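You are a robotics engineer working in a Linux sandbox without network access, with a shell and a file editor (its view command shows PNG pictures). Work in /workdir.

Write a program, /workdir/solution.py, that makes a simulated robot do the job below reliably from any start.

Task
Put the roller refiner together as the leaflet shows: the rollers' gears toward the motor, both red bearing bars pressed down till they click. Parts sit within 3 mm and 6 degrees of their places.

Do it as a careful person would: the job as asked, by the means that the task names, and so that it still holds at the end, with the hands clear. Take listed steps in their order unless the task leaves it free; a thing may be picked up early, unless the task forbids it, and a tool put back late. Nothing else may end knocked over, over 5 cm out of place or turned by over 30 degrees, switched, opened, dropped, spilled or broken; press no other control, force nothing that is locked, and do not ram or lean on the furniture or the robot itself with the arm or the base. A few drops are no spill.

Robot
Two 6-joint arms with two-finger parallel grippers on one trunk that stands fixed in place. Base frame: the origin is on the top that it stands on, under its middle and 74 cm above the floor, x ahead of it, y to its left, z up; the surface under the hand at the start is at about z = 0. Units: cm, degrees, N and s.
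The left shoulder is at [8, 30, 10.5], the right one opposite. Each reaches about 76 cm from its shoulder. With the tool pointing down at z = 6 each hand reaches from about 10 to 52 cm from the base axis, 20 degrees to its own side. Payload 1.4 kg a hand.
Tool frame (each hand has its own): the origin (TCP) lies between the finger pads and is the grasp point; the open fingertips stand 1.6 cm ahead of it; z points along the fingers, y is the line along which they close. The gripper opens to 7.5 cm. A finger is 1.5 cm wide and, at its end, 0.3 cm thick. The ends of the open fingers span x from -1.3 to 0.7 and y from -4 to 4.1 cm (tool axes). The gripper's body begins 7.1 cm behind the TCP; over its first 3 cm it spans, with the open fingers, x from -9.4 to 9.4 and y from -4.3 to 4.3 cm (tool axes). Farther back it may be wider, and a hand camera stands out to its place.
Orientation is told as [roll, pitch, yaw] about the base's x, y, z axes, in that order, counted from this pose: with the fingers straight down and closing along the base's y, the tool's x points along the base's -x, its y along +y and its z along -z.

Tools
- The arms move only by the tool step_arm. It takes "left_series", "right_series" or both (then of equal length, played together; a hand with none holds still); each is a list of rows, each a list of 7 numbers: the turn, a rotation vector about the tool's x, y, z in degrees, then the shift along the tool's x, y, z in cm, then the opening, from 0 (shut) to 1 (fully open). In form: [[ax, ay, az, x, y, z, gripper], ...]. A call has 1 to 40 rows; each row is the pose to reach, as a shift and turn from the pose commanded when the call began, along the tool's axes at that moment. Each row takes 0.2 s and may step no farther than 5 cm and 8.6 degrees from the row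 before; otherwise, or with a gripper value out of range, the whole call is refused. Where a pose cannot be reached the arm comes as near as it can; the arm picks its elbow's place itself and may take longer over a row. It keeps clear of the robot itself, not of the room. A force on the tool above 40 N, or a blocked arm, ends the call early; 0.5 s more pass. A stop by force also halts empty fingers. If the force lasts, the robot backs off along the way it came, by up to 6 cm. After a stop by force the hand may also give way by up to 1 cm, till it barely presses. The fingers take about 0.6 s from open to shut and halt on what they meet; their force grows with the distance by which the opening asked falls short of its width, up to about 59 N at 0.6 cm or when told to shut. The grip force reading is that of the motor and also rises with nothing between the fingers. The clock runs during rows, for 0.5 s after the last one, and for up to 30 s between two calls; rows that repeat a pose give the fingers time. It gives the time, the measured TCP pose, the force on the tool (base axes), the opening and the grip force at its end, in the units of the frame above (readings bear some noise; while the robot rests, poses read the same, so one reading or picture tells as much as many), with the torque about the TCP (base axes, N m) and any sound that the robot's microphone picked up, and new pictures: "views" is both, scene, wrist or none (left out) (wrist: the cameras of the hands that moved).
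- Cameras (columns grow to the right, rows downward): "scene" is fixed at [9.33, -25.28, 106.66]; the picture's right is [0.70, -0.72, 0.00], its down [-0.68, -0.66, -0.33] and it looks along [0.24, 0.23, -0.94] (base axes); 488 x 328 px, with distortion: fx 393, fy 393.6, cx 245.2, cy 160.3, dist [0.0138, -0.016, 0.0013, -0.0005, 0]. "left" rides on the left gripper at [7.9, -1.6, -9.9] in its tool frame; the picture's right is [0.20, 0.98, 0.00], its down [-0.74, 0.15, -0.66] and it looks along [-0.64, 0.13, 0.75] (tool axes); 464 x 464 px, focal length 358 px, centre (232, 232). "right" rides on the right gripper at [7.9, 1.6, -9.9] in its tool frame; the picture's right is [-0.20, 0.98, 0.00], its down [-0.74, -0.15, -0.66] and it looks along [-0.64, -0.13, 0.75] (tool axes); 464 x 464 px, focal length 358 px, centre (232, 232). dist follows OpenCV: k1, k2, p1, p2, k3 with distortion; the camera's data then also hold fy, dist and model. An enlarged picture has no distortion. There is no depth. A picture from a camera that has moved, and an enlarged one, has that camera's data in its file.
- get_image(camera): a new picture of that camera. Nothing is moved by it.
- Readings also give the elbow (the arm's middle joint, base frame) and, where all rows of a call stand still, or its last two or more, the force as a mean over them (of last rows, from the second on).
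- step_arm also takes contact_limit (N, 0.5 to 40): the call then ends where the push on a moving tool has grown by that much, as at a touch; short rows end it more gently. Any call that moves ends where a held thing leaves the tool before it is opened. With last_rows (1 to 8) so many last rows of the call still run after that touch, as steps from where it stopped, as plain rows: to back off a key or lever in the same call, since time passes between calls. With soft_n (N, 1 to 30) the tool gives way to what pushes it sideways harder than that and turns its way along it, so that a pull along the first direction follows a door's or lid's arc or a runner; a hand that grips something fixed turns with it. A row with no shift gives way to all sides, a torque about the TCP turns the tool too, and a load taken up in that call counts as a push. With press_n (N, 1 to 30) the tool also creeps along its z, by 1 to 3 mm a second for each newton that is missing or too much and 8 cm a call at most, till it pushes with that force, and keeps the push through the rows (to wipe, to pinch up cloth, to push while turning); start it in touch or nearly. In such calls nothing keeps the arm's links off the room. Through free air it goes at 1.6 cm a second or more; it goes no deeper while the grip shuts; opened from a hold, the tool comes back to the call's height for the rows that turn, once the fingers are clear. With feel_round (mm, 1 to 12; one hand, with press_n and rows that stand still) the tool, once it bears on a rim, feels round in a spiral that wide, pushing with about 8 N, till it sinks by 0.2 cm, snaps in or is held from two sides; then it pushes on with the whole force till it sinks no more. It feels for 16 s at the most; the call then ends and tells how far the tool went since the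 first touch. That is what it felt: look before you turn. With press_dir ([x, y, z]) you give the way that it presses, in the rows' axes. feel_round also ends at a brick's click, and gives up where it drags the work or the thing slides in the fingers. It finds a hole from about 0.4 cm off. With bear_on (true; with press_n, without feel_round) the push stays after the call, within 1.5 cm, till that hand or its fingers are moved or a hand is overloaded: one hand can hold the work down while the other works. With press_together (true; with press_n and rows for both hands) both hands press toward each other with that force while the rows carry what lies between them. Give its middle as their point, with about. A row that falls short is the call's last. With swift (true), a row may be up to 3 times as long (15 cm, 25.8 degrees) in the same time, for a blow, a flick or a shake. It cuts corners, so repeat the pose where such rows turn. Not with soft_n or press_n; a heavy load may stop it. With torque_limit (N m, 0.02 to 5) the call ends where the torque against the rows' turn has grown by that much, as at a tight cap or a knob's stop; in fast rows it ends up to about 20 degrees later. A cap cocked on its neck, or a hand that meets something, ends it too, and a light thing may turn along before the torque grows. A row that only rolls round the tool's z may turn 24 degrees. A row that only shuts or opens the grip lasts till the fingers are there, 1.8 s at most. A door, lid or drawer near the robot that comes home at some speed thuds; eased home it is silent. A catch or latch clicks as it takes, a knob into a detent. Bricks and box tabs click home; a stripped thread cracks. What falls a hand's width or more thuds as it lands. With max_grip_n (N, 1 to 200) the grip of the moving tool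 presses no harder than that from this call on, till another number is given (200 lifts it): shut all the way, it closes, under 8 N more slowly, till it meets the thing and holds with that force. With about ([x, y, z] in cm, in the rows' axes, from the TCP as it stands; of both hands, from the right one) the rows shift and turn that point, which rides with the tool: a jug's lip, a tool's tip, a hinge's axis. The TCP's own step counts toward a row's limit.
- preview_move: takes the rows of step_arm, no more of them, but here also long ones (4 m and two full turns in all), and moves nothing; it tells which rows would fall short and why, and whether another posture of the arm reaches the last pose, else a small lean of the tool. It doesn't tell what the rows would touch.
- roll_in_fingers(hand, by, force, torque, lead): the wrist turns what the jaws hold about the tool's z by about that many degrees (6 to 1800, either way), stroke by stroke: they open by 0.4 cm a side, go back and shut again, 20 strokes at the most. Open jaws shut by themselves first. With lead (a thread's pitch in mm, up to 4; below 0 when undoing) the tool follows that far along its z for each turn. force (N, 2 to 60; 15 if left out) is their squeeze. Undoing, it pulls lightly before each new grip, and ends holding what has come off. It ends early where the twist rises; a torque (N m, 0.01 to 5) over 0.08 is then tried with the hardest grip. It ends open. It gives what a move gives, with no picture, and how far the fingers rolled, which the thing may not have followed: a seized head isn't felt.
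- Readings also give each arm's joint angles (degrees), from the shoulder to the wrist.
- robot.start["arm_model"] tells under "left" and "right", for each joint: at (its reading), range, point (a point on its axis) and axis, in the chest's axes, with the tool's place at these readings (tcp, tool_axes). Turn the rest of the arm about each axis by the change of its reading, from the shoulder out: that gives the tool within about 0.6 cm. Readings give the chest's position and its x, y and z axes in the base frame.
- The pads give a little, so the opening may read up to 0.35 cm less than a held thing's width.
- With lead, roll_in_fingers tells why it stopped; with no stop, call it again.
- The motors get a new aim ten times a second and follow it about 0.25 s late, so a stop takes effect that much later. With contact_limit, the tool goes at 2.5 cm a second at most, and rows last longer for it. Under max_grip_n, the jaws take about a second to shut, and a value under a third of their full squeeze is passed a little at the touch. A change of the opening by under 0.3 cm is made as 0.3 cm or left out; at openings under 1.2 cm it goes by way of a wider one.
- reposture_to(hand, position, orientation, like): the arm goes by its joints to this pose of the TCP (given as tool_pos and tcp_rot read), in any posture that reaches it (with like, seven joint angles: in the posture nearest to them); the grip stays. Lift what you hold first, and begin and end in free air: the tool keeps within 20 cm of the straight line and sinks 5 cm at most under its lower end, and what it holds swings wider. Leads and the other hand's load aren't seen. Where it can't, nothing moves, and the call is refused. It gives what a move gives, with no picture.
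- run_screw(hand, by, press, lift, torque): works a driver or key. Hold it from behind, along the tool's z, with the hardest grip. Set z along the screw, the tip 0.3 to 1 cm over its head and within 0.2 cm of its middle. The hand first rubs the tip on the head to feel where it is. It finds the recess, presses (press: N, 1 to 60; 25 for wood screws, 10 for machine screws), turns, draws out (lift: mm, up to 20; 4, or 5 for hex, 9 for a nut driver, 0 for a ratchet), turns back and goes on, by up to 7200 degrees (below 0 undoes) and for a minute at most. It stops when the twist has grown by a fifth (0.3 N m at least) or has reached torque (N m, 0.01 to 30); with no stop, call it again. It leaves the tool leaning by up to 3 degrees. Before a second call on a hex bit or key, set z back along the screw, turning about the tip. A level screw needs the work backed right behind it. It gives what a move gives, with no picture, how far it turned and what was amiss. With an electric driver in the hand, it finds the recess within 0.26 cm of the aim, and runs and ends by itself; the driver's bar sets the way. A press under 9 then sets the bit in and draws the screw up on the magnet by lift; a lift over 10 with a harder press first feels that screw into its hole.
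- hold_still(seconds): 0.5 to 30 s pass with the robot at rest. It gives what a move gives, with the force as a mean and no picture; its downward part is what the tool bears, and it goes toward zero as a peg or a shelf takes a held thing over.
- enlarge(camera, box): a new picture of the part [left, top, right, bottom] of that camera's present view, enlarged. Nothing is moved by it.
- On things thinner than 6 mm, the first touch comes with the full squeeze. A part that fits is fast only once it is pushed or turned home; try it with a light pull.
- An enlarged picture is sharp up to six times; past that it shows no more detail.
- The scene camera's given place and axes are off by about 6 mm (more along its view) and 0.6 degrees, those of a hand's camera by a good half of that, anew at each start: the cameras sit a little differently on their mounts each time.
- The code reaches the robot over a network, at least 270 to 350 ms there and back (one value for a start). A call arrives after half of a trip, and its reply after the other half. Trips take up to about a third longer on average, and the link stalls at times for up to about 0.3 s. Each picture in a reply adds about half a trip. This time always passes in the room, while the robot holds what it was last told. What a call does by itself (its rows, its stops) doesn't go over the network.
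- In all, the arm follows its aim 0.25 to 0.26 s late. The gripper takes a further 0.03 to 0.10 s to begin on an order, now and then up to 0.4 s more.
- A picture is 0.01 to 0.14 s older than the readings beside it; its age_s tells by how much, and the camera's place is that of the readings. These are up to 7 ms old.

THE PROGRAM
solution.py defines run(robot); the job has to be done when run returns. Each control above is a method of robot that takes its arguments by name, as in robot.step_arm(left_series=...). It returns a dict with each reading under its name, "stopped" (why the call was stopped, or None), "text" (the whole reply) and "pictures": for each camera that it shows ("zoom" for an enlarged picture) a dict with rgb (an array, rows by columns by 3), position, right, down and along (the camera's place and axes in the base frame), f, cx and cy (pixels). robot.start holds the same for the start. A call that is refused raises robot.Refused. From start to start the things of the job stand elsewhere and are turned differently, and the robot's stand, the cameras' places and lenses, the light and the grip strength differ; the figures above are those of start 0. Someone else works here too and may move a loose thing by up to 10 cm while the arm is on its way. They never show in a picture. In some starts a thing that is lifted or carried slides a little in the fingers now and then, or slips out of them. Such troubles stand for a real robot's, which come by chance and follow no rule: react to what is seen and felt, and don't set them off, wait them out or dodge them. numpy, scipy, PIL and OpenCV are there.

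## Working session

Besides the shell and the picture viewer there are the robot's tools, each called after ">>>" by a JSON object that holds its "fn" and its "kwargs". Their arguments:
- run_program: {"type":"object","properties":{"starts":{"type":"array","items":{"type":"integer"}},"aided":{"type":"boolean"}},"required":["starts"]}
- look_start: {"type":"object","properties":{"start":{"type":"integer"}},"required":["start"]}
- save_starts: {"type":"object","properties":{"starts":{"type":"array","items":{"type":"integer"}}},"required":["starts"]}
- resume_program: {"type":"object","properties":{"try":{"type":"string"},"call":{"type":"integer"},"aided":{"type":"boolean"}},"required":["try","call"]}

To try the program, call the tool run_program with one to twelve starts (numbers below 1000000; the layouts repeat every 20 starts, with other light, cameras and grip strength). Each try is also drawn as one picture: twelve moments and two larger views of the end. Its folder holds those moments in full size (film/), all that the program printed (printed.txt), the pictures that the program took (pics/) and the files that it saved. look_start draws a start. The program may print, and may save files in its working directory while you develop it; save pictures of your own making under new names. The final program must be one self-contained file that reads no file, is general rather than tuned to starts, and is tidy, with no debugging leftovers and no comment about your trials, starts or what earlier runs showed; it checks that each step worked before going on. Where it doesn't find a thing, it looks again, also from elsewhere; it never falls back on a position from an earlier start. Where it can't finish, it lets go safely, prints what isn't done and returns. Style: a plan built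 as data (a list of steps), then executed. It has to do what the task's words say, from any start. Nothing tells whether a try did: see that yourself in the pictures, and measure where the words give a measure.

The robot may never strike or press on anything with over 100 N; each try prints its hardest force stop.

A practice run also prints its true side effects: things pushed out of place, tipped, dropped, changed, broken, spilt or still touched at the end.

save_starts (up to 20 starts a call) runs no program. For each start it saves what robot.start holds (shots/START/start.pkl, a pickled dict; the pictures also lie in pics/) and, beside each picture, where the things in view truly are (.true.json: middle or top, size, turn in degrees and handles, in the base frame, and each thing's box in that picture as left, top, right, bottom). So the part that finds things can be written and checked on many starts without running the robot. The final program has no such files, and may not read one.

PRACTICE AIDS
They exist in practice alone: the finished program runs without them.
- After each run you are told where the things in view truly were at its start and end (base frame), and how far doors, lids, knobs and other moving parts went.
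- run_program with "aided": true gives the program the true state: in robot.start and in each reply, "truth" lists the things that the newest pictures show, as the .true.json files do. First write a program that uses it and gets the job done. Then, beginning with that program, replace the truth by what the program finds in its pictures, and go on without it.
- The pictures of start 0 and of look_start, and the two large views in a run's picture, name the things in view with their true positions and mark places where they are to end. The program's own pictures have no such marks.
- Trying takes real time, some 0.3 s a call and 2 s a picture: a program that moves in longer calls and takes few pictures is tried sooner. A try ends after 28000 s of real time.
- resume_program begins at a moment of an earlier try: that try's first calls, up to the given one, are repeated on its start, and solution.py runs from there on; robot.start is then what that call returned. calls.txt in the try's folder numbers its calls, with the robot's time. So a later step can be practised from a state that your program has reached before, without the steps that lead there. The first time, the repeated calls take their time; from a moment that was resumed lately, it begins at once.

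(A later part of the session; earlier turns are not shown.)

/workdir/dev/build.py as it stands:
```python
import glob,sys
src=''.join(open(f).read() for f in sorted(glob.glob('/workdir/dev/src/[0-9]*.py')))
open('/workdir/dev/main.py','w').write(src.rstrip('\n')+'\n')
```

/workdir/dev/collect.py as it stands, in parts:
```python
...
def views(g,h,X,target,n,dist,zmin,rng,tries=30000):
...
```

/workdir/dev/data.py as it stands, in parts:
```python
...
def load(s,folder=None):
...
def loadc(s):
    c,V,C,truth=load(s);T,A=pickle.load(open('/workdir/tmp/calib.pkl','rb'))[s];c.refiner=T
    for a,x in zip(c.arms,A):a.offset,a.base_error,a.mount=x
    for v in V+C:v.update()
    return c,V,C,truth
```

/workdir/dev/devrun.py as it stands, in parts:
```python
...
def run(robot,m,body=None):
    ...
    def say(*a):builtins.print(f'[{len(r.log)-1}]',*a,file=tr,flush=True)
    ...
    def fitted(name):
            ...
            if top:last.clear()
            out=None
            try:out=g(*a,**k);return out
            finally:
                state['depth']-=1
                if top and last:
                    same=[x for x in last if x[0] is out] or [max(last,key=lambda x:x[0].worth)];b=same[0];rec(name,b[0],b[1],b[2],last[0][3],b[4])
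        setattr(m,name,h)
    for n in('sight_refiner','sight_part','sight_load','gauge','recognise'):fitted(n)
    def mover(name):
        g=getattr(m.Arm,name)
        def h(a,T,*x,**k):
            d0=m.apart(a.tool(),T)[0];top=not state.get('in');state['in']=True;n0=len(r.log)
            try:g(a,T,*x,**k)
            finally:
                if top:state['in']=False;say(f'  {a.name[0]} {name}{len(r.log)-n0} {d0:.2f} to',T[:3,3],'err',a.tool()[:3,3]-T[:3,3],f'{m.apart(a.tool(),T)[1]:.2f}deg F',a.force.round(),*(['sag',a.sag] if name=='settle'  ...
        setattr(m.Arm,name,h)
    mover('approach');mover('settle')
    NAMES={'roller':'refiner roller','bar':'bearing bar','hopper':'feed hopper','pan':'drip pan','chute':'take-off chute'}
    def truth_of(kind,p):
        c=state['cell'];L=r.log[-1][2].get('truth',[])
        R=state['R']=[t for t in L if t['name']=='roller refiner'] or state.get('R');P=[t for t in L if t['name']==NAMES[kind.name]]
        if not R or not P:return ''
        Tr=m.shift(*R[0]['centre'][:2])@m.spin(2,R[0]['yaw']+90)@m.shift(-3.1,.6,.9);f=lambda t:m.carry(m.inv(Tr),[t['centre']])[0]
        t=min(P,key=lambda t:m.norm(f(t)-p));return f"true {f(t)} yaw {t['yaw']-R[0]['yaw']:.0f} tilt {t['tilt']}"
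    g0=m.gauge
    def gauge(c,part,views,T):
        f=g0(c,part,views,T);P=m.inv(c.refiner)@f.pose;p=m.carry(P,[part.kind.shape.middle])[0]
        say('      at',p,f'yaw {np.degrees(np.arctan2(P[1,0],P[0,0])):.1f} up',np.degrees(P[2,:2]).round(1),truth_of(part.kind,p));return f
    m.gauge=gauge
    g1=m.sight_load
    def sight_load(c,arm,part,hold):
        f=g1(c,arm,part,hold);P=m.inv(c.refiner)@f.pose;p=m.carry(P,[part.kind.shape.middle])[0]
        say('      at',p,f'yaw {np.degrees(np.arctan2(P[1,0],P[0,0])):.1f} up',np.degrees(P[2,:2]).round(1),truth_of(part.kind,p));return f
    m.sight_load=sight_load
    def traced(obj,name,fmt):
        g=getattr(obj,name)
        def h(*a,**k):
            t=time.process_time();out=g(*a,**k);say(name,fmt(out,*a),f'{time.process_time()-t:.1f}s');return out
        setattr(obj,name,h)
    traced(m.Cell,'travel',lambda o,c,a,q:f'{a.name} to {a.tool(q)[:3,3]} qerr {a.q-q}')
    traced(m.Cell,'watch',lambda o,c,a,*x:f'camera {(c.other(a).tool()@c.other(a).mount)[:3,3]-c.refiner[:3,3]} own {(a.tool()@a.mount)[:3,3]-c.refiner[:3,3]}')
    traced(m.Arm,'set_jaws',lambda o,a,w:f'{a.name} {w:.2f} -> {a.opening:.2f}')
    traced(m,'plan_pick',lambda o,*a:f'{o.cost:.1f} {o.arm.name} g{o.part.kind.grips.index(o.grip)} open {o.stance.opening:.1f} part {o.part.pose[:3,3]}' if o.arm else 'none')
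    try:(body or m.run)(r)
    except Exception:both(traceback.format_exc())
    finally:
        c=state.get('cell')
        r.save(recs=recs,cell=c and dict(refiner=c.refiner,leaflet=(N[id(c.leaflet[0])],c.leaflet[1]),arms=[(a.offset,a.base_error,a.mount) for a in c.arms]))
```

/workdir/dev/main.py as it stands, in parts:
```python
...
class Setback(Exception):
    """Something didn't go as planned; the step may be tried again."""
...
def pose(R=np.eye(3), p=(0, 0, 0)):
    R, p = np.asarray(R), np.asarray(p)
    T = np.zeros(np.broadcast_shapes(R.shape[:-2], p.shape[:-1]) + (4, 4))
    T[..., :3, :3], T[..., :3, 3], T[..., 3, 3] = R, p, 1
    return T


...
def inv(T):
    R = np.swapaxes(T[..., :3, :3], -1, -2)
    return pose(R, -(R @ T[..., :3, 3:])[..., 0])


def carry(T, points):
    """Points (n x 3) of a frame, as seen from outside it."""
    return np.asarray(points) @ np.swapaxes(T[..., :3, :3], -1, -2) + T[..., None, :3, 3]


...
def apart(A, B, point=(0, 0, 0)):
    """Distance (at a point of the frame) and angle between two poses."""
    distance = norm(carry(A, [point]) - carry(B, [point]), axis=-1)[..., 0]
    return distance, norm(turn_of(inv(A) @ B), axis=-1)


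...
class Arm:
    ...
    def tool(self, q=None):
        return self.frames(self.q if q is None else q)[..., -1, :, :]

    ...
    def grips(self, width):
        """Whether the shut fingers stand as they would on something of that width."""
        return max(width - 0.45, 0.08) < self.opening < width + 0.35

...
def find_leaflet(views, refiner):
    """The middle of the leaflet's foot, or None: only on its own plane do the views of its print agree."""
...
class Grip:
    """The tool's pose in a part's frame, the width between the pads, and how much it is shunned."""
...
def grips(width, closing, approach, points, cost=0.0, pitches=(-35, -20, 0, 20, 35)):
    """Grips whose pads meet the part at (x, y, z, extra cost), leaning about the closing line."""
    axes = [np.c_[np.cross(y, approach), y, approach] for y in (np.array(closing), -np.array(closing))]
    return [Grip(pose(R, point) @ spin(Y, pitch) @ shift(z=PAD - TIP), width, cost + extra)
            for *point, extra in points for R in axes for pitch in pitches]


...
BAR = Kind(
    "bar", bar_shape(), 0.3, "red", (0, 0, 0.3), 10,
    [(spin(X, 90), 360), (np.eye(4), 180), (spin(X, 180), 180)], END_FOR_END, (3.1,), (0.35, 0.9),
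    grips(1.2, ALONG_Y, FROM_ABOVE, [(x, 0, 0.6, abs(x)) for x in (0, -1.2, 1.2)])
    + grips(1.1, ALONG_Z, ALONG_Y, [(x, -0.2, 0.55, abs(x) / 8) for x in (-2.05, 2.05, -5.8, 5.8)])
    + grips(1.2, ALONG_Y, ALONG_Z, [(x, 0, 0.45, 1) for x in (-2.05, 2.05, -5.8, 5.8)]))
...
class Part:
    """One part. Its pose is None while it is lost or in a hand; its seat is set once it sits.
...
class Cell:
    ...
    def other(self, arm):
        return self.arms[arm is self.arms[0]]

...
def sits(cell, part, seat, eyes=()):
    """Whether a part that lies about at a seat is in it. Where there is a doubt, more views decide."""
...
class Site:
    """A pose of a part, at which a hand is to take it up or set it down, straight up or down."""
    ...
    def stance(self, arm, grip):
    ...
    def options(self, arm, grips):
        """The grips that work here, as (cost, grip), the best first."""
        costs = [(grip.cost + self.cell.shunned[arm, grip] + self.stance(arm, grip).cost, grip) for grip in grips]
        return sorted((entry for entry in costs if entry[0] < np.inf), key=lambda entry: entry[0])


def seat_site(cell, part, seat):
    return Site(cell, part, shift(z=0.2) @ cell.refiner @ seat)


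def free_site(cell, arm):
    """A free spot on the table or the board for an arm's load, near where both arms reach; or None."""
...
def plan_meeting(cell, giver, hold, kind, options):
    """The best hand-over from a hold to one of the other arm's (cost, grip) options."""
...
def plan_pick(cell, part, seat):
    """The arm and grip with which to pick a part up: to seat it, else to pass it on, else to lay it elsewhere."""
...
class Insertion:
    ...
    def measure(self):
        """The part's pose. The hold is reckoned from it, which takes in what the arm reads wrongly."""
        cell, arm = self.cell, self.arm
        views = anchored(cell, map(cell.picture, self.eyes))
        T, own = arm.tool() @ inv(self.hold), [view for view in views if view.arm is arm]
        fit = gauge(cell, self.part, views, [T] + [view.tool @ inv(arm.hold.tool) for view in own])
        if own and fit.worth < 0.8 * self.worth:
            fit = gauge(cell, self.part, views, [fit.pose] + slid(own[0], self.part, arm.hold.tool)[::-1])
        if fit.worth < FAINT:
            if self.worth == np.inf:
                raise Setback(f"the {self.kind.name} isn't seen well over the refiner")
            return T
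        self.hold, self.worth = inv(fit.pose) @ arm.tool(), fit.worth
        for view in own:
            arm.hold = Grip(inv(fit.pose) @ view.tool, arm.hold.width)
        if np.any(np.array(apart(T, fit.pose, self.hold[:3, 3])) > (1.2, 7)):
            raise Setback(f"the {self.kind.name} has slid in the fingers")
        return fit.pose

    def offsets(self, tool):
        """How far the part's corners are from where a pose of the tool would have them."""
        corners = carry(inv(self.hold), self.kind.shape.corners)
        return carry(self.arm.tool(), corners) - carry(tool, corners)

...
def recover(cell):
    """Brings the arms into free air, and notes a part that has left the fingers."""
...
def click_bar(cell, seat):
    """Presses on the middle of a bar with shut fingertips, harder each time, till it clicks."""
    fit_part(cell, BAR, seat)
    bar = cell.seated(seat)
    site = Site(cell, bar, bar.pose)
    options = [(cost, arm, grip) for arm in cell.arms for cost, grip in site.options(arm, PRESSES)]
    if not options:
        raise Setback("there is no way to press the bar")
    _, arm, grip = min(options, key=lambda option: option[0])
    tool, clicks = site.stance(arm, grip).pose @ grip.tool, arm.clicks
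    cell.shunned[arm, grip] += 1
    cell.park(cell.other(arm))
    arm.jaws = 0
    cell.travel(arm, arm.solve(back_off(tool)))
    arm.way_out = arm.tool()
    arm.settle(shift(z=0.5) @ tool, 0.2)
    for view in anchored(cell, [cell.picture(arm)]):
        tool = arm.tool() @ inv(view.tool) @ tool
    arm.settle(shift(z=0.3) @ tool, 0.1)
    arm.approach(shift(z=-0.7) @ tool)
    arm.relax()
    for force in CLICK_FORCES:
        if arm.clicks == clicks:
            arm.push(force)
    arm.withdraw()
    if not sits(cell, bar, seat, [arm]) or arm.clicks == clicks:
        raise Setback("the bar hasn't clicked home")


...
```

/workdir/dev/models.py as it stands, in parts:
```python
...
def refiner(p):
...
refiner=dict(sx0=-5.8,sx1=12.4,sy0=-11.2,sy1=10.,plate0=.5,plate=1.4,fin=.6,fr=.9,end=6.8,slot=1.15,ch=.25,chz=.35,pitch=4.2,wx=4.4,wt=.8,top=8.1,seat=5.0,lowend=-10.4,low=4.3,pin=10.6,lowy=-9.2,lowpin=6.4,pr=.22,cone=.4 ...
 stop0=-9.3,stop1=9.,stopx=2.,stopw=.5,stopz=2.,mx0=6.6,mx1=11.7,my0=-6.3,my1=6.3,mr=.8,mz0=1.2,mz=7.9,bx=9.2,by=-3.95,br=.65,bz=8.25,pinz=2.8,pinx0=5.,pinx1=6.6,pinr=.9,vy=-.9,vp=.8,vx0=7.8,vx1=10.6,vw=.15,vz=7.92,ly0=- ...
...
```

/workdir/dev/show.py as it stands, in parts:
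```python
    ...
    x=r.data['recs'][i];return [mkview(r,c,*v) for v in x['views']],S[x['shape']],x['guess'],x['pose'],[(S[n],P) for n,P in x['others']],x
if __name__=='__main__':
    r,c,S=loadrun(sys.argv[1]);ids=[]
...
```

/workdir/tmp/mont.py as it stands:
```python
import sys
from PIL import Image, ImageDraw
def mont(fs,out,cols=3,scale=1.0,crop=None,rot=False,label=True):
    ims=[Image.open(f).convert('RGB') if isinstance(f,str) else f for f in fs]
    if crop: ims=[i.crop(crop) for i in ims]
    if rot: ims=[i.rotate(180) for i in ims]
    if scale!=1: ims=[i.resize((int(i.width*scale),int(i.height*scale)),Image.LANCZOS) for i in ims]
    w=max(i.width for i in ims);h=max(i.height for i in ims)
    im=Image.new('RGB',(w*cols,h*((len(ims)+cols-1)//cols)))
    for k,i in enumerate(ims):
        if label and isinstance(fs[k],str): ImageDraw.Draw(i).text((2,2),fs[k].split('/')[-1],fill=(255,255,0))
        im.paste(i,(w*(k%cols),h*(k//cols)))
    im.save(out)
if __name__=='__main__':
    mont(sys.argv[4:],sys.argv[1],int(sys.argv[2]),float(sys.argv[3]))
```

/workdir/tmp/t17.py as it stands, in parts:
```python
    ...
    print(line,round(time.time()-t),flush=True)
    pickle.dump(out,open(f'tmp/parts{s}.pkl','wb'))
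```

```bash
cd /workdir; python3 - <<'E'
def sub(f,a,b,n=1):
    p='/workdir/dev/'+f;s=open(p).read();assert s.count(a)>=1,(f,a);assert n==0 or s.count(a)==n,(f,a,s.count(a));open(p,'w').write(s.replace(a,b))
def cut(f,a,b,new):
    p='/workdir/dev/'+f;s=open(p).read();i=s.index(a);j=s.index(b,i) if b else len(s);open(p,'w').write(s[:i]+new+s[j:])
cut('src/80_skills.py','''        self.hold, self.worth = inv(fit.pose)''','''    def offsets''','''        self.hold, self.worth, before = inv(fit.pose) @ arm.tool(), fit.worth, arm.hold
        for view in own:
            arm.hold = Grip(inv(fit.pose) @ view.tool, before.width)
        if (np.array(apart(before.tool, arm.hold.tool)) > (1, 7)).any():
            raise Setback(f"the {self.kind.name} has slid in the fingers")
        return fit.pose

''')
sub('src/80_skills.py','''    if not sits(cell, bar, seat, [arm]) or arm.clicks == clicks:
        raise Setback("the bar hasn't clicked home")
''','''    if arm.clicks == clicks:
        bars = sum(part.kind is BAR and part.seat is not None for part in cell.parts)
        if not sits(cell, bar, seat, [arm]) or sum(arm.clicks for arm in cell.arms) < bars:
            raise Setback("the bar hasn't clicked")
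''')
sub('devrun.py',"for n in('sight_refiner','sight_part','sight_load','gauge','recognise'):fitted(n)","for n in('sight_refiner','sight_part','refit','gauge','recognise'):fitted(n)")
cut('devrun.py','    g1=m.sight_load','    def traced','''    g1=m.refit;KIND={id(v.shape):v for v in vars(m).values() if isinstance(v,m.Kind)}
    def refit(views,shape,*a):
        top=state['depth']==0;f=g1(views,shape,*a)
        if top:
            P=m.inv(state['cell'].refiner)@f.pose;p=m.carry(P,[shape.middle])[0];h=m.carry(m.inv(views[0].tool)@f.pose,[shape.middle])[0]
            say('      at',p,f'yaw {np.degrees(np.arctan2(P[1,0],P[0,0])):.1f} up',np.degrees(P[2,:2]).round(1),truth_of(KIND[id(shape)],p),'inhand',h)
        return f
    m.refit=refit
''')
sub('devrun.py',"open {o.stance.opening:.1f} part","open {o.site.stance(o.arm,o.grip).opening:.1f} part")
sub('devrun.py',"    try:(body","""    traced(m.Arm,'push',lambda o,a,f:f'{a.name} {f} clicks {a.clicks} at {a.tool()[:3,3]} lean {np.degrees(np.arccos(-a.tool()[2,2])):.0f}')
    traced(m,'sits',lambda o,c,p,*a:f'{p.kind.name} {o}')
    traced(m,'spot',lambda o,c,p,*a:f'{p.kind.name} {p.pose is not None and p.pose[:3,3]}')
    traced(m,'set_down',lambda o,*a:'')
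    traced(m,'hand_over',lambda o,c,g,me:f'{g.name} cost {me.cost:.1f}')
    try:(body""")
sub('devrun.py',"lambda o,c,a,*x:f'camera {","lambda o,c,a,*x:f'{len(o)} camera {")
E
cat > tmp/t18.py <<'E'
from data import *
KN={'refiner roller':m.ROLLER,'bearing bar':m.BAR,'feed hopper':m.HOPPER,'drip pan':m.PAN,'take-off chute':m.CHUTE}
from main import shift,spin,X,Y,Z
SEATS=[x[2] for x in m.PLAN if len(x[2])==2]
def desc(kind,g):
    p=m.carry(g.tool,[(0,0,m.TIP-m.PAD)])[0];return f'g{kind.grips.index(g)} w{g.width} at{p.round(1)} z{g.tool[:3,2].round(1)}'
def setup(s):
    import os
    c,V,C,truth=loadc(s);f=f'tmp/leaf{s}.pkl'
    if not os.path.exists(f):pickle.dump(m.find_leaflet(V+C,c.refiner),open(f,'wb'))
    c.leaflet=(m.LEAFLET,pickle.load(open(f,'rb')))
    c.parts=[m.Part(KN[n],T) for n,T in pickle.load(open(f'tmp/parts{s}.pkl','rb'))]
    return c
lean=lambda T:round(np.degrees(np.arccos(-T[2,2])))
if __name__=='__main__':
  for s in map(int,sys.argv[1:]):
    c=setup(s);print('start',s)
    for kind,seat in SEATS:
      for rep in range(3):
        t=time.time();pk=min((m.plan_pick(c,p,seat) for p in c.parts if p.kind is kind and p.seat is None),key=lambda p:p.cost)
        part=pk.part or [p for p in c.parts if p.kind is kind and p.seat is None][0];site=m.seat_site(c,part,seat)
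        if pk.arm is None:print('  ',kind.name,'FAIL');break
        arm,g,st,cost=pk.arm,pk.grip,pk.site.stance(pk.arm,pk.grip),pk.cost;se=site.stance(arm,g)
        line=f'  {kind.name:6} {arm.name[0]} {cost:.1f} {desc(kind,g)} pick {st.cost:.1f} o{st.opening:.1f} l{lean(st.pose@g.tool)}';part.pose=None
        if se.cost>m.HAND_OVER_COST+12:
            me=m.plan_meeting(c,arm,g,kind,site.options(c.other(arm),kind.grips))
            if me.cost<se.cost:
                line+=f' MEET {me.cost:.1f} {desc(kind,me.grip)}';arm,g=c.other(arm),me.grip;se=site.stance(arm,g)
        arm.load,arm.hold,arm.opening=part,g,g.width
        if se.pose is None:
            fs=m.free_site(c,arm);part.pose=fs.stance(arm,g).pose;print(line,'SETDOWN',part.pose[:3,3],f'{time.time()-t:.1f}s');arm.load=None;arm.opening=7.5;continue
        line+=f' seat {se.cost:.1f} o{se.opening:.1f} l{lean(se.pose@g.tool)} {time.time()-t:.1f}s'
        arm.load=None;arm.opening=7.5;part.seat=seat;part.pose=c.refiner@seat
        if kind is m.BAR:
            site=m.Site(c,part,part.pose);o=min([(cost,a,g) for a in c.arms for cost,g in site.options(a,m.PRESSES)],key=lambda x:x[0],default=None)
            line+=f' PRESS {o[0]:.1f} {o[1].name[0]} l{lean(site.stance(o[1],o[2]).pose@o[2].tool)}' if o else ' NOPRESS'
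        print(line,flush=True);break
      part.seat=seat;part.pose=c.refiner@seat
E
(./py tmp/t18.py 0 1 2 3 4 5 6 7 8 9 > tmp/o1.txt 2>&1 &) ; sleep 1; ./py tmp/t18.py 10 11 12 13 14 15 16 17 18 > tmp/o2.txt 2>&1; sleep 20; cat tmp/o1.txt tmp/o2.txt | sed -e 's/  */ /g' -e 's/\[ /[/g' -e 's/ \]/]/g' | grep -v "^ roller"; df -h /workdir | tail -1
```

```text
start 0
 pan l 5.9 g1 w0.1 at[8.4 0. 1.2] z[0. -0.3 -0.9] pick 1.4 o2.5 l22 seat 4.5 o2.5 l20 0.6s
 bar r 13.8 g62 w1.1 at[5.8 -0.2 0.6] z[0. 1. 0.] pick 0.9 o3.5 l2 MEET 4.2 g0 w1.2 at[0. 0. 0.6] z[0.6 0. -0.8] seat 3.3 o3.6 l35 5.7s PRESS 1.0 l l35
 bar r 12.9 g62 w1.1 at[5.8 -0.2 0.6] z[0. 1. 0.] pick 1.2 o2.5 l0 MEET 3.0 g1 w1.2 at[0. 0. 0.6] z[0.3 0. -0.9] seat 2.1 o3.6 l20 2.2s PRESS 0.7 l l20
 hopper r 1.0 g5 w5.4 at[0. 0. 3.4] z[0. 0.6 -0.8] pick 0.5 o7.5 l35 seat 0.5 o7.5 l35 0.3s
 chute r 3.1 g106 w0.2 at[2.3 3.6 0.6] z[-0.6 0. -0.8] pick 1.8 o1.6 l15 seat 1.0 o2.6 l35 1.2s
start 1
 pan l 9.2 g1 w0.1 at[8.4 0. 1.2] z[0. -0.3 -0.9] pick 4.6 o2.5 l28 seat 4.6 o2.5 l20 0.8s
 bar r 2.4 g8 w1.2 at[0. 0. 0.6] z[0.3 0. -0.9] pick 0.2 o3.6 l21 seat 2.3 o3.6 l20 3.7s PRESS 0.9 r l20
 bar r 14.1 g62 w1.1 at[5.8 -0.2 0.6] z[0. 1. 0.] pick 1.9 o2.5 l4 MEET 3.4 g0 w1.2 at[0. 0. 0.6] z[0.6 0. -0.8] seat 2.6 o3.6 l35 2.4s PRESS 0.7 r l20
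 hopper r 16.5 g107 w7 at[-1.7 0. 3.2] z[1. 0. 0.] pick 3.6 o7.5 l26 MEET 2.9 g72 w0.3 at[2.6 0. 3.5] z[0. -0.6 -0.8] seat 0.5 o2.7 l35 4.7s
 chute r 3.3 g45 w0.2 at[2.3 -3.6 0.6] z[0. 0. -1.] pick 0.9 o2.6 l18 seat 2.0 o2.6 l0 0.4s
start 2
 pan r 7.3 g1 w0.1 at[8.4 0. 1.2] z[0. -0.3 -0.9] pick 1.3 o2.5 l18 seat 6.0 o2.5 l20 0.7s
 bar r 14.7 g57 w1.1 at[-5.8 -0.2 0.6] z[0. 1. 0.] pick 0.7 o3.5 l20 MEET 5.2 g0 w1.2 at[0. 0. 0.6] z[0.6 0. -0.8] seat 3.3 o3.6 l35 3.4s PRESS 0.8 r l20
 bar r 14.4 g62 w1.1 at[5.8 -0.2 0.6] z[0. 1. 0.] pick 2.0 o2.5 l12 MEET 3.5 g0 w1.2 at[0. 0. 0.6] z[0.6 0. -0.8] seat 2.6 o3.6 l35 2.0s PRESS 0.7 r l20
 hopper r 0.3 g6 w5.4 at[0. 0. 3.4] z[0. 0.3 -0.9] pick 0.2 o7.5 l20 seat 0.2 o7.5 l20 0.3s
 chute r 3.6 g101 w0.2 at[2.3 3.6 0.6] z[0. 0. -1.] pick 1.0 o2.6 l22 seat 2.3 o2.6 l0 0.5s
start 3
 pan l 5.7 g1 w0.1 at[8.4 0. 1.2] z[0. -0.3 -0.9] pick 1.2 o2.5 l5 seat 4.5 o2.5 l20 0.9s
 bar r 13.9 g62 w1.1 at[5.8 -0.2 0.6] z[0. 1. 0.] pick 1.2 o3.5 l1 MEET 4.2 g0 w1.2 at[0. 0. 0.6] z[0.6 0. -0.8] seat 3.3 o3.6 l35 5.6s PRESS 1.0 l l35
 bar r 12.7 g57 w1.1 at[-5.8 -0.2 0.6] z[0. 1. 0.] pick 0.9 o2.5 l0 MEET 3.0 g1 w1.2 at[0. 0. 0.6] z[0.3 0. -0.9] seat 2.1 o3.6 l20 1.9s PRESS 0.7 r l20
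 hopper r 0.7 g6 w5.4 at[0. 0. 3.4] z[0. 0.3 -0.9] pick 0.2 o7.5 l20 seat 0.6 o7.5 l20 0.2s
 chute r 3.9 g101 w0.2 at[2.3 3.6 0.6] z[0. 0. -1.] pick 1.0 o2.6 l8 seat 2.6 o2.6 l0 0.5s
start 4
 pan r 6.0 g6 w0.1 at[8.4 0. 1.2] z[0. 0.3 -0.9] pick 1.5 o2.5 l29 seat 4.5 o2.5 l20 0.5s
 bar r 2.3 g6 w1.2 at[0. 0. 0.6] z[-0.3 0. -0.9] pick 0.2 o3.6 l21 seat 2.2 o3.6 l20 3.3s PRESS 1.0 l l35
 bar r 13.2 g57 w1.1 at[-5.8 -0.2 0.6] z[0. 1. 0.] pick 1.5 o3.5 l20 MEET 3.0 g1 w1.2 at[0. 0. 0.6] z[0.3 0. -0.9] seat 2.1 o3.6 l20 2.2s PRESS 0.7 r l20
 hopper r 1.0 g1 w5.4 at[0. 0. 3.4] z[0. -0.3 -0.9] pick 0.8 o7.5 l20 seat 0.2 o7.5 l20 0.3s
 chute r 2.6 g101 w0.2 at[2.3 3.6 0.6] z[0. 0. -1.] pick 0.8 o2.6 l6 seat 1.5 o2.6 l0 0.4s
start 5
 pan l 5.9 g1 w0.1 at[8.4 0. 1.2] z[0. -0.3 -0.9] pick 1.3 o2.5 l20 seat 4.5 o2.5 l20 0.5s
 bar r 12.4 g62 w1.1 at[5.8 -0.2 0.6] z[0. 1. 0.] pick 0.7 o2.5 l2 MEET 3.0 g1 w1.2 at[0. 0. 0.6] z[0.3 0. -0.9] seat 2.3 o3.6 l20 4.4s PRESS 1.0 l l35
 bar r 14.5 g56 w1.1 at[-5.8 -0.2 0.6] z[-0.3 0.9 0.] pick 2.4 o3.5 l20 MEET 3.4 g1 w1.2 at[0. 0. 0.6] z[0.3 0. -0.9] seat 2.1 o3.6 l20 2.0s PRESS 0.7 l l20
 hopper r 1.0 g0 w5.4 at[0. 0. 3.4] z[0. -0.6 -0.8] pick 0.5 o7.5 l35 seat 0.5 o7.5 l35 0.2s
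 chute r 3.6 g49 w0.2 at[2.3 -3.6 0.6] z[-0.8 0. -0.6] pick 1.2 o2.6 l22 seat 2.0 o2.6 l50 0.5s
start 6
 pan l 5.8 g1 w0.1 at[8.4 0. 1.2] z[0. -0.3 -0.9] pick 1.3 o2.5 l18 seat 4.5 o2.5 l20 0.7s
 bar r 13.1 g57 w1.1 at[-5.8 -0.2 0.6] z[0. 1. 0.] pick 1.2 o3.5 l0 MEET 3.3 g1 w1.2 at[0. 0. 0.6] z[0.3 0. -0.9] seat 2.2 o3.6 l20 6.3s PRESS 0.9 r l20
 bar r 13.6 g57 w1.1 at[-5.8 -0.2 0.6] z[0. 1. 0.] pick 1.7 o2.5 l2 MEET 3.2 g1 w1.2 at[0. 0. 0.6] z[0.3 0. -0.9] seat 2.1 o3.6 l20 1.5s PRESS 0.7 l l20
 hopper r 0.5 g6 w5.4 at[0. 0. 3.4] z[0. 0.3 -0.9] pick 0.2 o7.5 l20 seat 0.3 o7.5 l20 0.3s
 chute r 1.2 g102 w0.2 at[2.3 3.6 0.6] z[-0.3 0. -0.9] pick 0.2 o2.6 l9 seat 0.6 o2.6 l20 0.6s
start 7
 pan l 6.6 g1 w0.1 at[8.4 0. 1.2] z[0. -0.3 -0.9] pick 2.1 o1.3 l18 seat 4.5 o2.5 l20 0.8s
 bar r 2.6 g1 w1.2 at[0. 0. 0.6] z[0.3 0. -0.9] pick 0.2 o3.6 l20 seat 2.4 o3.6 l20 2.4s PRESS 1.0 r l35
 bar r 14.9 g57 w1.1 at[-5.8 -0.2 0.6] z[0. 1. 0.] pick 2.4 o3.5 l1 MEET 3.7 g1 w1.2 at[0. 0. 0.6] z[0.3 0. -0.9] seat 2.9 o3.6 l20 2.1s PRESS 0.7 r l20
 hopper r 0.5 g6 w5.4 at[0. 0. 3.4] z[0. 0.3 -0.9] pick 0.2 o7.5 l20 seat 0.3 o7.5 l20 0.2s
 chute r 3.8 g101 w0.2 at[2.3 3.6 0.6] z[0. 0. -1.] pick 1.0 o2.6 l20 seat 2.5 o2.6 l0 0.4s
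start 8
 pan l 10.6 g6 w0.1 at[8.4 0. 1.2] z[0. 0.3 -0.9] pick 2.8 o2.5 l18 seat 7.8 o2.5 l20 0.6s
 bar r 14.3 g57 w1.1 at[-5.8 -0.2 0.6] z[0. 1. 0.] pick 1.1 o2.5 l2 MEET 4.5 g6 w1.2 at[0. 0. 0.6] z[-0.3 0. -0.9] seat 3.5 o3.6 l20 7.3s PRESS 1.0 l l35
 bar r 15.0 g56 w1.1 at[-5.8 -0.2 0.6] z[-0.3 0.9 0.] pick 2.8 o3.5 l25 MEET 3.3 g1 w1.2 at[0. 0. 0.6] z[0.3 0. -0.9] seat 2.1 o3.6 l20 2.3s PRESS 0.7 l l20
 hopper r 1.0 g5 w5.4 at[0. 0. 3.4] z[0. 0.6 -0.8] pick 0.5 o7.5 l35 seat 0.5 o7.5 l35 0.2s
 chute r 3.5 g49 w0.2 at[2.3 -3.6 0.6] z[-0.8 0. -0.6] pick 1.2 o2.6 l18 seat 2.0 o2.6 l50 0.7s
start 9
 pan l 5.9 g1 w0.1 at[8.4 0. 1.2] z[0. -0.3 -0.9] pick 1.4 o2.5 l23 seat 4.5 o2.5 l20 0.7s
 bar r 2.6 g1 w1.2 at[0. 0. 0.6] z[0.3 0. -0.9] pick 0.2 o3.6 l21 seat 2.4 o3.6 l20 3.9s PRESS 1.0 l l35
 bar r 14.2 g61 w1.1 at[5.8 -0.2 0.6] z[0.3 0.9 0.] pick 2.5 o3.5 l25 MEET 2.9 g1 w1.2 at[0. 0. 0.6] z[0.3 0. -0.9] seat 2.1 o3.6 l20 3.1s PRESS 0.7 r l20
 hopper r 0.4 g1 w5.4 at[0. 0. 3.4] z[0. -0.3 -0.9] pick 0.2 o7.5 l20 seat 0.3 o7.5 l20 0.3s
 chute r 1.6 g102 w0.2 at[2.3 3.6 0.6] z[-0.3 0. -0.9] pick 0.7 o2.6 l2 seat 0.6 o2.6 l20 0.9s
start 10
 pan r 6.0 g6 w0.1 at[8.4 0. 1.2] z[0. 0.3 -0.9] pick 1.4 o2.5 l26 seat 4.5 o2.5 l20 0.6s
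 bar r 15.2 g62 w1.1 at[5.8 -0.2 0.6] z[0. 1. 0.] pick 2.3 o1.9 l1 MEET 4.2 g0 w1.2 at[0. 0. 0.6] z[0.6 0. -0.8] seat 3.3 o3.6 l35 6.3s PRESS 1.0 l l35
 bar r 14.5 g56 w1.1 at[-5.8 -0.2 0.6] z[-0.3 0.9 0.] pick 2.5 o1.9 l20 MEET 3.3 g1 w1.2 at[0. 0. 0.6] z[0.3 0. -0.9] seat 2.1 o3.6 l20 2.6s PRESS 0.7 r l20
 hopper r 1.0 g0 w5.4 at[0. 0. 3.4] z[0. -0.6 -0.8] pick 0.5 o7.5 l35 seat 0.5 o7.5 l35 0.3s
 chute r 1.1 g46 w0.2 at[2.3 -3.6 0.6] z[-0.3 0. -0.9] pick 0.1 o2.6 l2 seat 0.6 o2.6 l20 1.1s
start 11
 pan r 9.3 g10 w0.1 at[8.4 -1.5 1.2] z[0. -0.6 -0.8] pick 2.3 o2.5 l32 seat 6.5 o2.5 l35 0.5s
 bar r 16.6 g51 w1.1 at[-5.8 -0.2 0.6] z[0.3 0.9 0.] pick 4.1 o2.5 l19 MEET 3.8 g1 w1.2 at[0. 0. 0.6] z[0.3 0. -0.9] seat 2.8 o3.6 l20 4.4s PRESS 1.0 l l35
 bar r 16.1 g57 w1.1 at[-5.8 -0.2 0.6] z[0. 1. 0.] pick 4.5 o1.9 l1 MEET 2.9 g1 w1.2 at[0. 0. 0.6] z[0.3 0. -0.9] seat 2.1 o3.6 l20 1.9s PRESS 0.7 l l20
 hopper r 0.9 g1 w5.4 at[0. 0. 3.4] z[0. -0.3 -0.9] pick 0.1 o7.5 l19 seat 0.8 o7.5 l20 0.3s
 chute r 2.0 g46 w0.2 at[2.3 -3.6 0.6] z[-0.3 0. -0.9] pick 1.1 o2.6 l7 seat 0.7 o2.6 l20 0.3s
start 12
 pan l 5.8 g1 w0.1 at[8.4 0. 1.2] z[0. -0.3 -0.9] pick 1.3 o1.5 l18 seat 4.5 o2.5 l20 0.5s
 bar r 4.6 g0 w1.2 at[0. 0. 0.6] z[0.6 0. -0.8] pick 1.3 o3.6 l33 seat 3.3 o3.6 l35 2.6s PRESS 1.0 l l35
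 bar r 13.3 g62 w1.1 at[5.8 -0.2 0.6] z[0. 1. 0.] pick 1.6 o3.5 l2 MEET 3.0 g1 w1.2 at[0. 0. 0.6] z[0.3 0. -0.9] seat 2.1 o3.6 l20 1.9s PRESS 0.9 r l20
 hopper r 5.2 g32 w0.3 at[0. 3.4 3.6] z[0.3 0. -0.9] pick 1.0 o2.7 l20 seat 2.7 o2.7 l20 1.2s
 chute r 1.8 g102 w0.2 at[2.3 3.6 0.6] z[-0.3 0. -0.9] pick 0.8 o2.6 l9 seat 0.7 o2.6 l20 0.6s
start 13
 pan r 9.3 g10 w0.1 at[8.4 -1.5 1.2] z[0. -0.6 -0.8] pick 2.3 o2.5 l38 seat 6.5 o2.5 l35 0.5s
 bar r 6.4 g0 w1.2 at[0. 0. 0.6] z[0.6 0. -0.8] pick 3.2 o3.6 l36 seat 3.3 o3.6 l35 3.1s PRESS 1.0 l l35
 bar r 16.0 g56 w1.1 at[-5.8 -0.2 0.6] z[-0.3 0.9 0.] pick 4.0 o1.9 l20 MEET 3.3 g1 w1.2 at[0. 0. 0.6] z[0.3 0. -0.9] seat 2.1 o3.6 l20 2.5s PRESS 0.7 l l20
 hopper r 1.0 g0 w5.4 at[0. 0. 3.4] z[0. -0.6 -0.8] pick 0.5 o7.5 l35 seat 0.5 o7.5 l35 0.2s
 chute r 2.8 g46 w0.2 at[2.3 -3.6 0.6] z[-0.3 0. -0.9] pick 1.8 o2.6 l1 seat 0.6 o2.6 l20 0.4s
start 14
 pan r 5.8 g6 w0.1 at[8.4 0. 1.2] z[0. 0.3 -0.9] pick 1.3 o2.5 l19 seat 4.5 o2.5 l20 0.7s
 bar r 2.3 g1 w1.2 at[0. 0. 0.6] z[0.3 0. -0.9] pick 0.1 o3.6 l19 seat 2.2 o3.6 l20 2.6s PRESS 1.0 r l20
 bar r 59.7 g62 w1.1 at[5.8 -0.2 0.6] z[0. 1. 0.] pick 1.0 o2.5 l2 SETDOWN [16.89 -0.08 0.6] 1.1s
 bar l 12.9 g57 w1.1 at[-5.8 -0.2 0.6] z[0. 1. 0.] pick 1.2 o3.5 l0 MEET 2.9 g1 w1.2 at[0. 0. 0.6] z[0.3 0. -0.9] seat 2.1 o3.6 l20 4.9s PRESS 0.9 r l20
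 hopper r 0.3 g1 w5.4 at[0. 0. 3.4] z[0. -0.3 -0.9] pick 0.2 o7.5 l20 seat 0.2 o7.5 l20 0.3s
 chute r 5.1 g3 w0.2 at[-1.3 -3.6 2.1] z[0. 0. -1.] pick 1.9 o2.6 l19 seat 2.9 o2.6 l0 0.6s
start 15
 pan r 6.2 g6 w0.1 at[8.4 0. 1.2] z[0. 0.3 -0.9] pick 1.6 o2.5 l20 seat 4.5 o2.5 l20 0.8s
 bar r 12.3 g62 w1.1 at[5.8 -0.2 0.6] z[0. 1. 0.] pick 0.6 o3.5 l1 MEET 3.1 g1 w1.2 at[0. 0. 0.6] z[0.3 0. -0.9] seat 2.1 o3.6 l20 3.8s PRESS 0.7 l l20
 bar r 13.3 g62 w1.1 at[5.8 -0.2 0.6] z[0. 1. 0.] pick 1.4 o3.5 l1 MEET 3.1 g1 w1.2 at[0. 0. 0.6] z[0.3 0. -0.9] seat 2.1 o3.6 l20 1.9s PRESS 0.7 l l20
 hopper r 0.3 g6 w5.4 at[0. 0. 3.4] z[0. 0.3 -0.9] pick 0.2 o7.5 l19 seat 0.2 o7.5 l20 0.3s
 chute r 2.3 g107 w0.2 at[2.3 3.6 0.6] z[-0.3 0. -0.9] pick 1.1 o2.6 l18 seat 0.9 o2.6 l20 1.1s
start 16
 pan r 5.9 g6 w0.1 at[8.4 0. 1.2] z[0. 0.3 -0.9] pick 1.4 o2.5 l22 seat 4.5 o2.5 l20 0.9s
 bar r 2.4 g8 w1.2 at[0. 0. 0.6] z[0.3 0. -0.9] pick 0.2 o3.6 l22 seat 2.3 o3.6 l20 2.3s PRESS 1.0 r l20
 bar r 14.6 g61 w1.1 at[5.8 -0.2 0.6] z[0.3 0.9 0.] pick 2.5 o3.5 l24 MEET 3.4 g0 w1.2 at[0. 0. 0.6] z[0.6 0. -0.8] seat 2.6 o3.6 l35 1.2s PRESS 0.7 r l20
 hopper r 0.3 g6 w5.4 at[0. 0. 3.4] z[0. 0.3 -0.9] pick 0.2 o7.5 l19 seat 0.2 o7.5 l20 0.2s
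 chute r 3.1 g106 w0.2 at[2.3 3.6 0.6] z[-0.6 0. -0.8] pick 0.6 o2.6 l14 seat 2.3 o2.6 l35 0.7s
start 17
 pan l 5.8 g1 w0.1 at[8.4 0. 1.2] z[0. -0.3 -0.9] pick 1.3 o2.5 l15 seat 4.5 o2.5 l20 0.5s
 bar r 13.9 g62 w1.1 at[5.8 -0.2 0.6] z[0. 1. 0.] pick 1.0 o3.5 l4 MEET 4.1 g0 w1.2 at[0. 0. 0.6] z[0.6 0. -0.8] seat 3.3 o3.6 l35 7.6s PRESS 1.0 l l35
 bar r 12.4 g57 w1.1 at[-5.8 -0.2 0.6] z[0. 1. 0.] pick 0.6 o2.5 l2 MEET 3.1 g1 w1.2 at[0. 0. 0.6] z[0.3 0. -0.9] seat 2.2 o3.6 l20 2.6s PRESS 1.0 l l35
 hopper r 6.4 g32 w0.3 at[0. 3.4 3.6] z[0.3 0. -0.9] pick 1.0 o2.7 l21 seat 3.9 o2.7 l20 1.2s
 chute r 59.2 g31 w0.2 at[0.3 -3.6 2.3] z[0. 0. -1.] pick 0.6 o2.6 l19 SETDOWN [16.98 0.75 1.34] 1.1s
 chute r 6.5 g37 w0.2 at[0.3 -3.6 2.3] z[-0.3 0. -0.9] pick 2.3 o2.6 l20 seat 3.6 o2.6 l20 1.5s
start 18
 pan l 5.8 g1 w0.1 at[8.4 0. 1.2] z[0. -0.3 -0.9] pick 1.3 o2.5 l19 seat 4.5 o2.5 l20 0.5s
 bar r 2.3 g1 w1.2 at[0. 0. 0.6] z[0.3 0. -0.9] pick 0.2 o3.6 l21 seat 2.1 o3.6 l20 3.7s PRESS 1.0 l l35
 bar l 14.5 g61 w1.1 at[5.8 -0.2 0.6] z[0.3 0.9 0.] pick 2.5 o3.5 l20 MEET 3.4 g1 w1.2 at[0. 0. 0.6] z[0.3 0. -0.9] seat 2.1 o3.6 l20 2.5s PRESS 0.7 l l20
 hopper r 1.0 g5 w5.4 at[0. 0. 3.4] z[0. 0.6 -0.8] pick 0.5 o7.5 l35 seat 0.5 o7.5 l35 0.2s
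 chute r 1.9 g106 w0.2 at[2.3 3.6 0.6] z[-0.6 0. -0.8] pick 0.6 o2.6 l16 seat 1.0 o2.6 l35 1.7s
/dev/vda        252G  4.1G   78G   5% /
```

```bash
cd /workdir; ./py -c "import main, devrun"; cat solution.py
```

```text
import sys;sys.path.insert(0,'/workdir/dev')
import main, devrun
def run(robot):
    devrun.run(robot, main)
```

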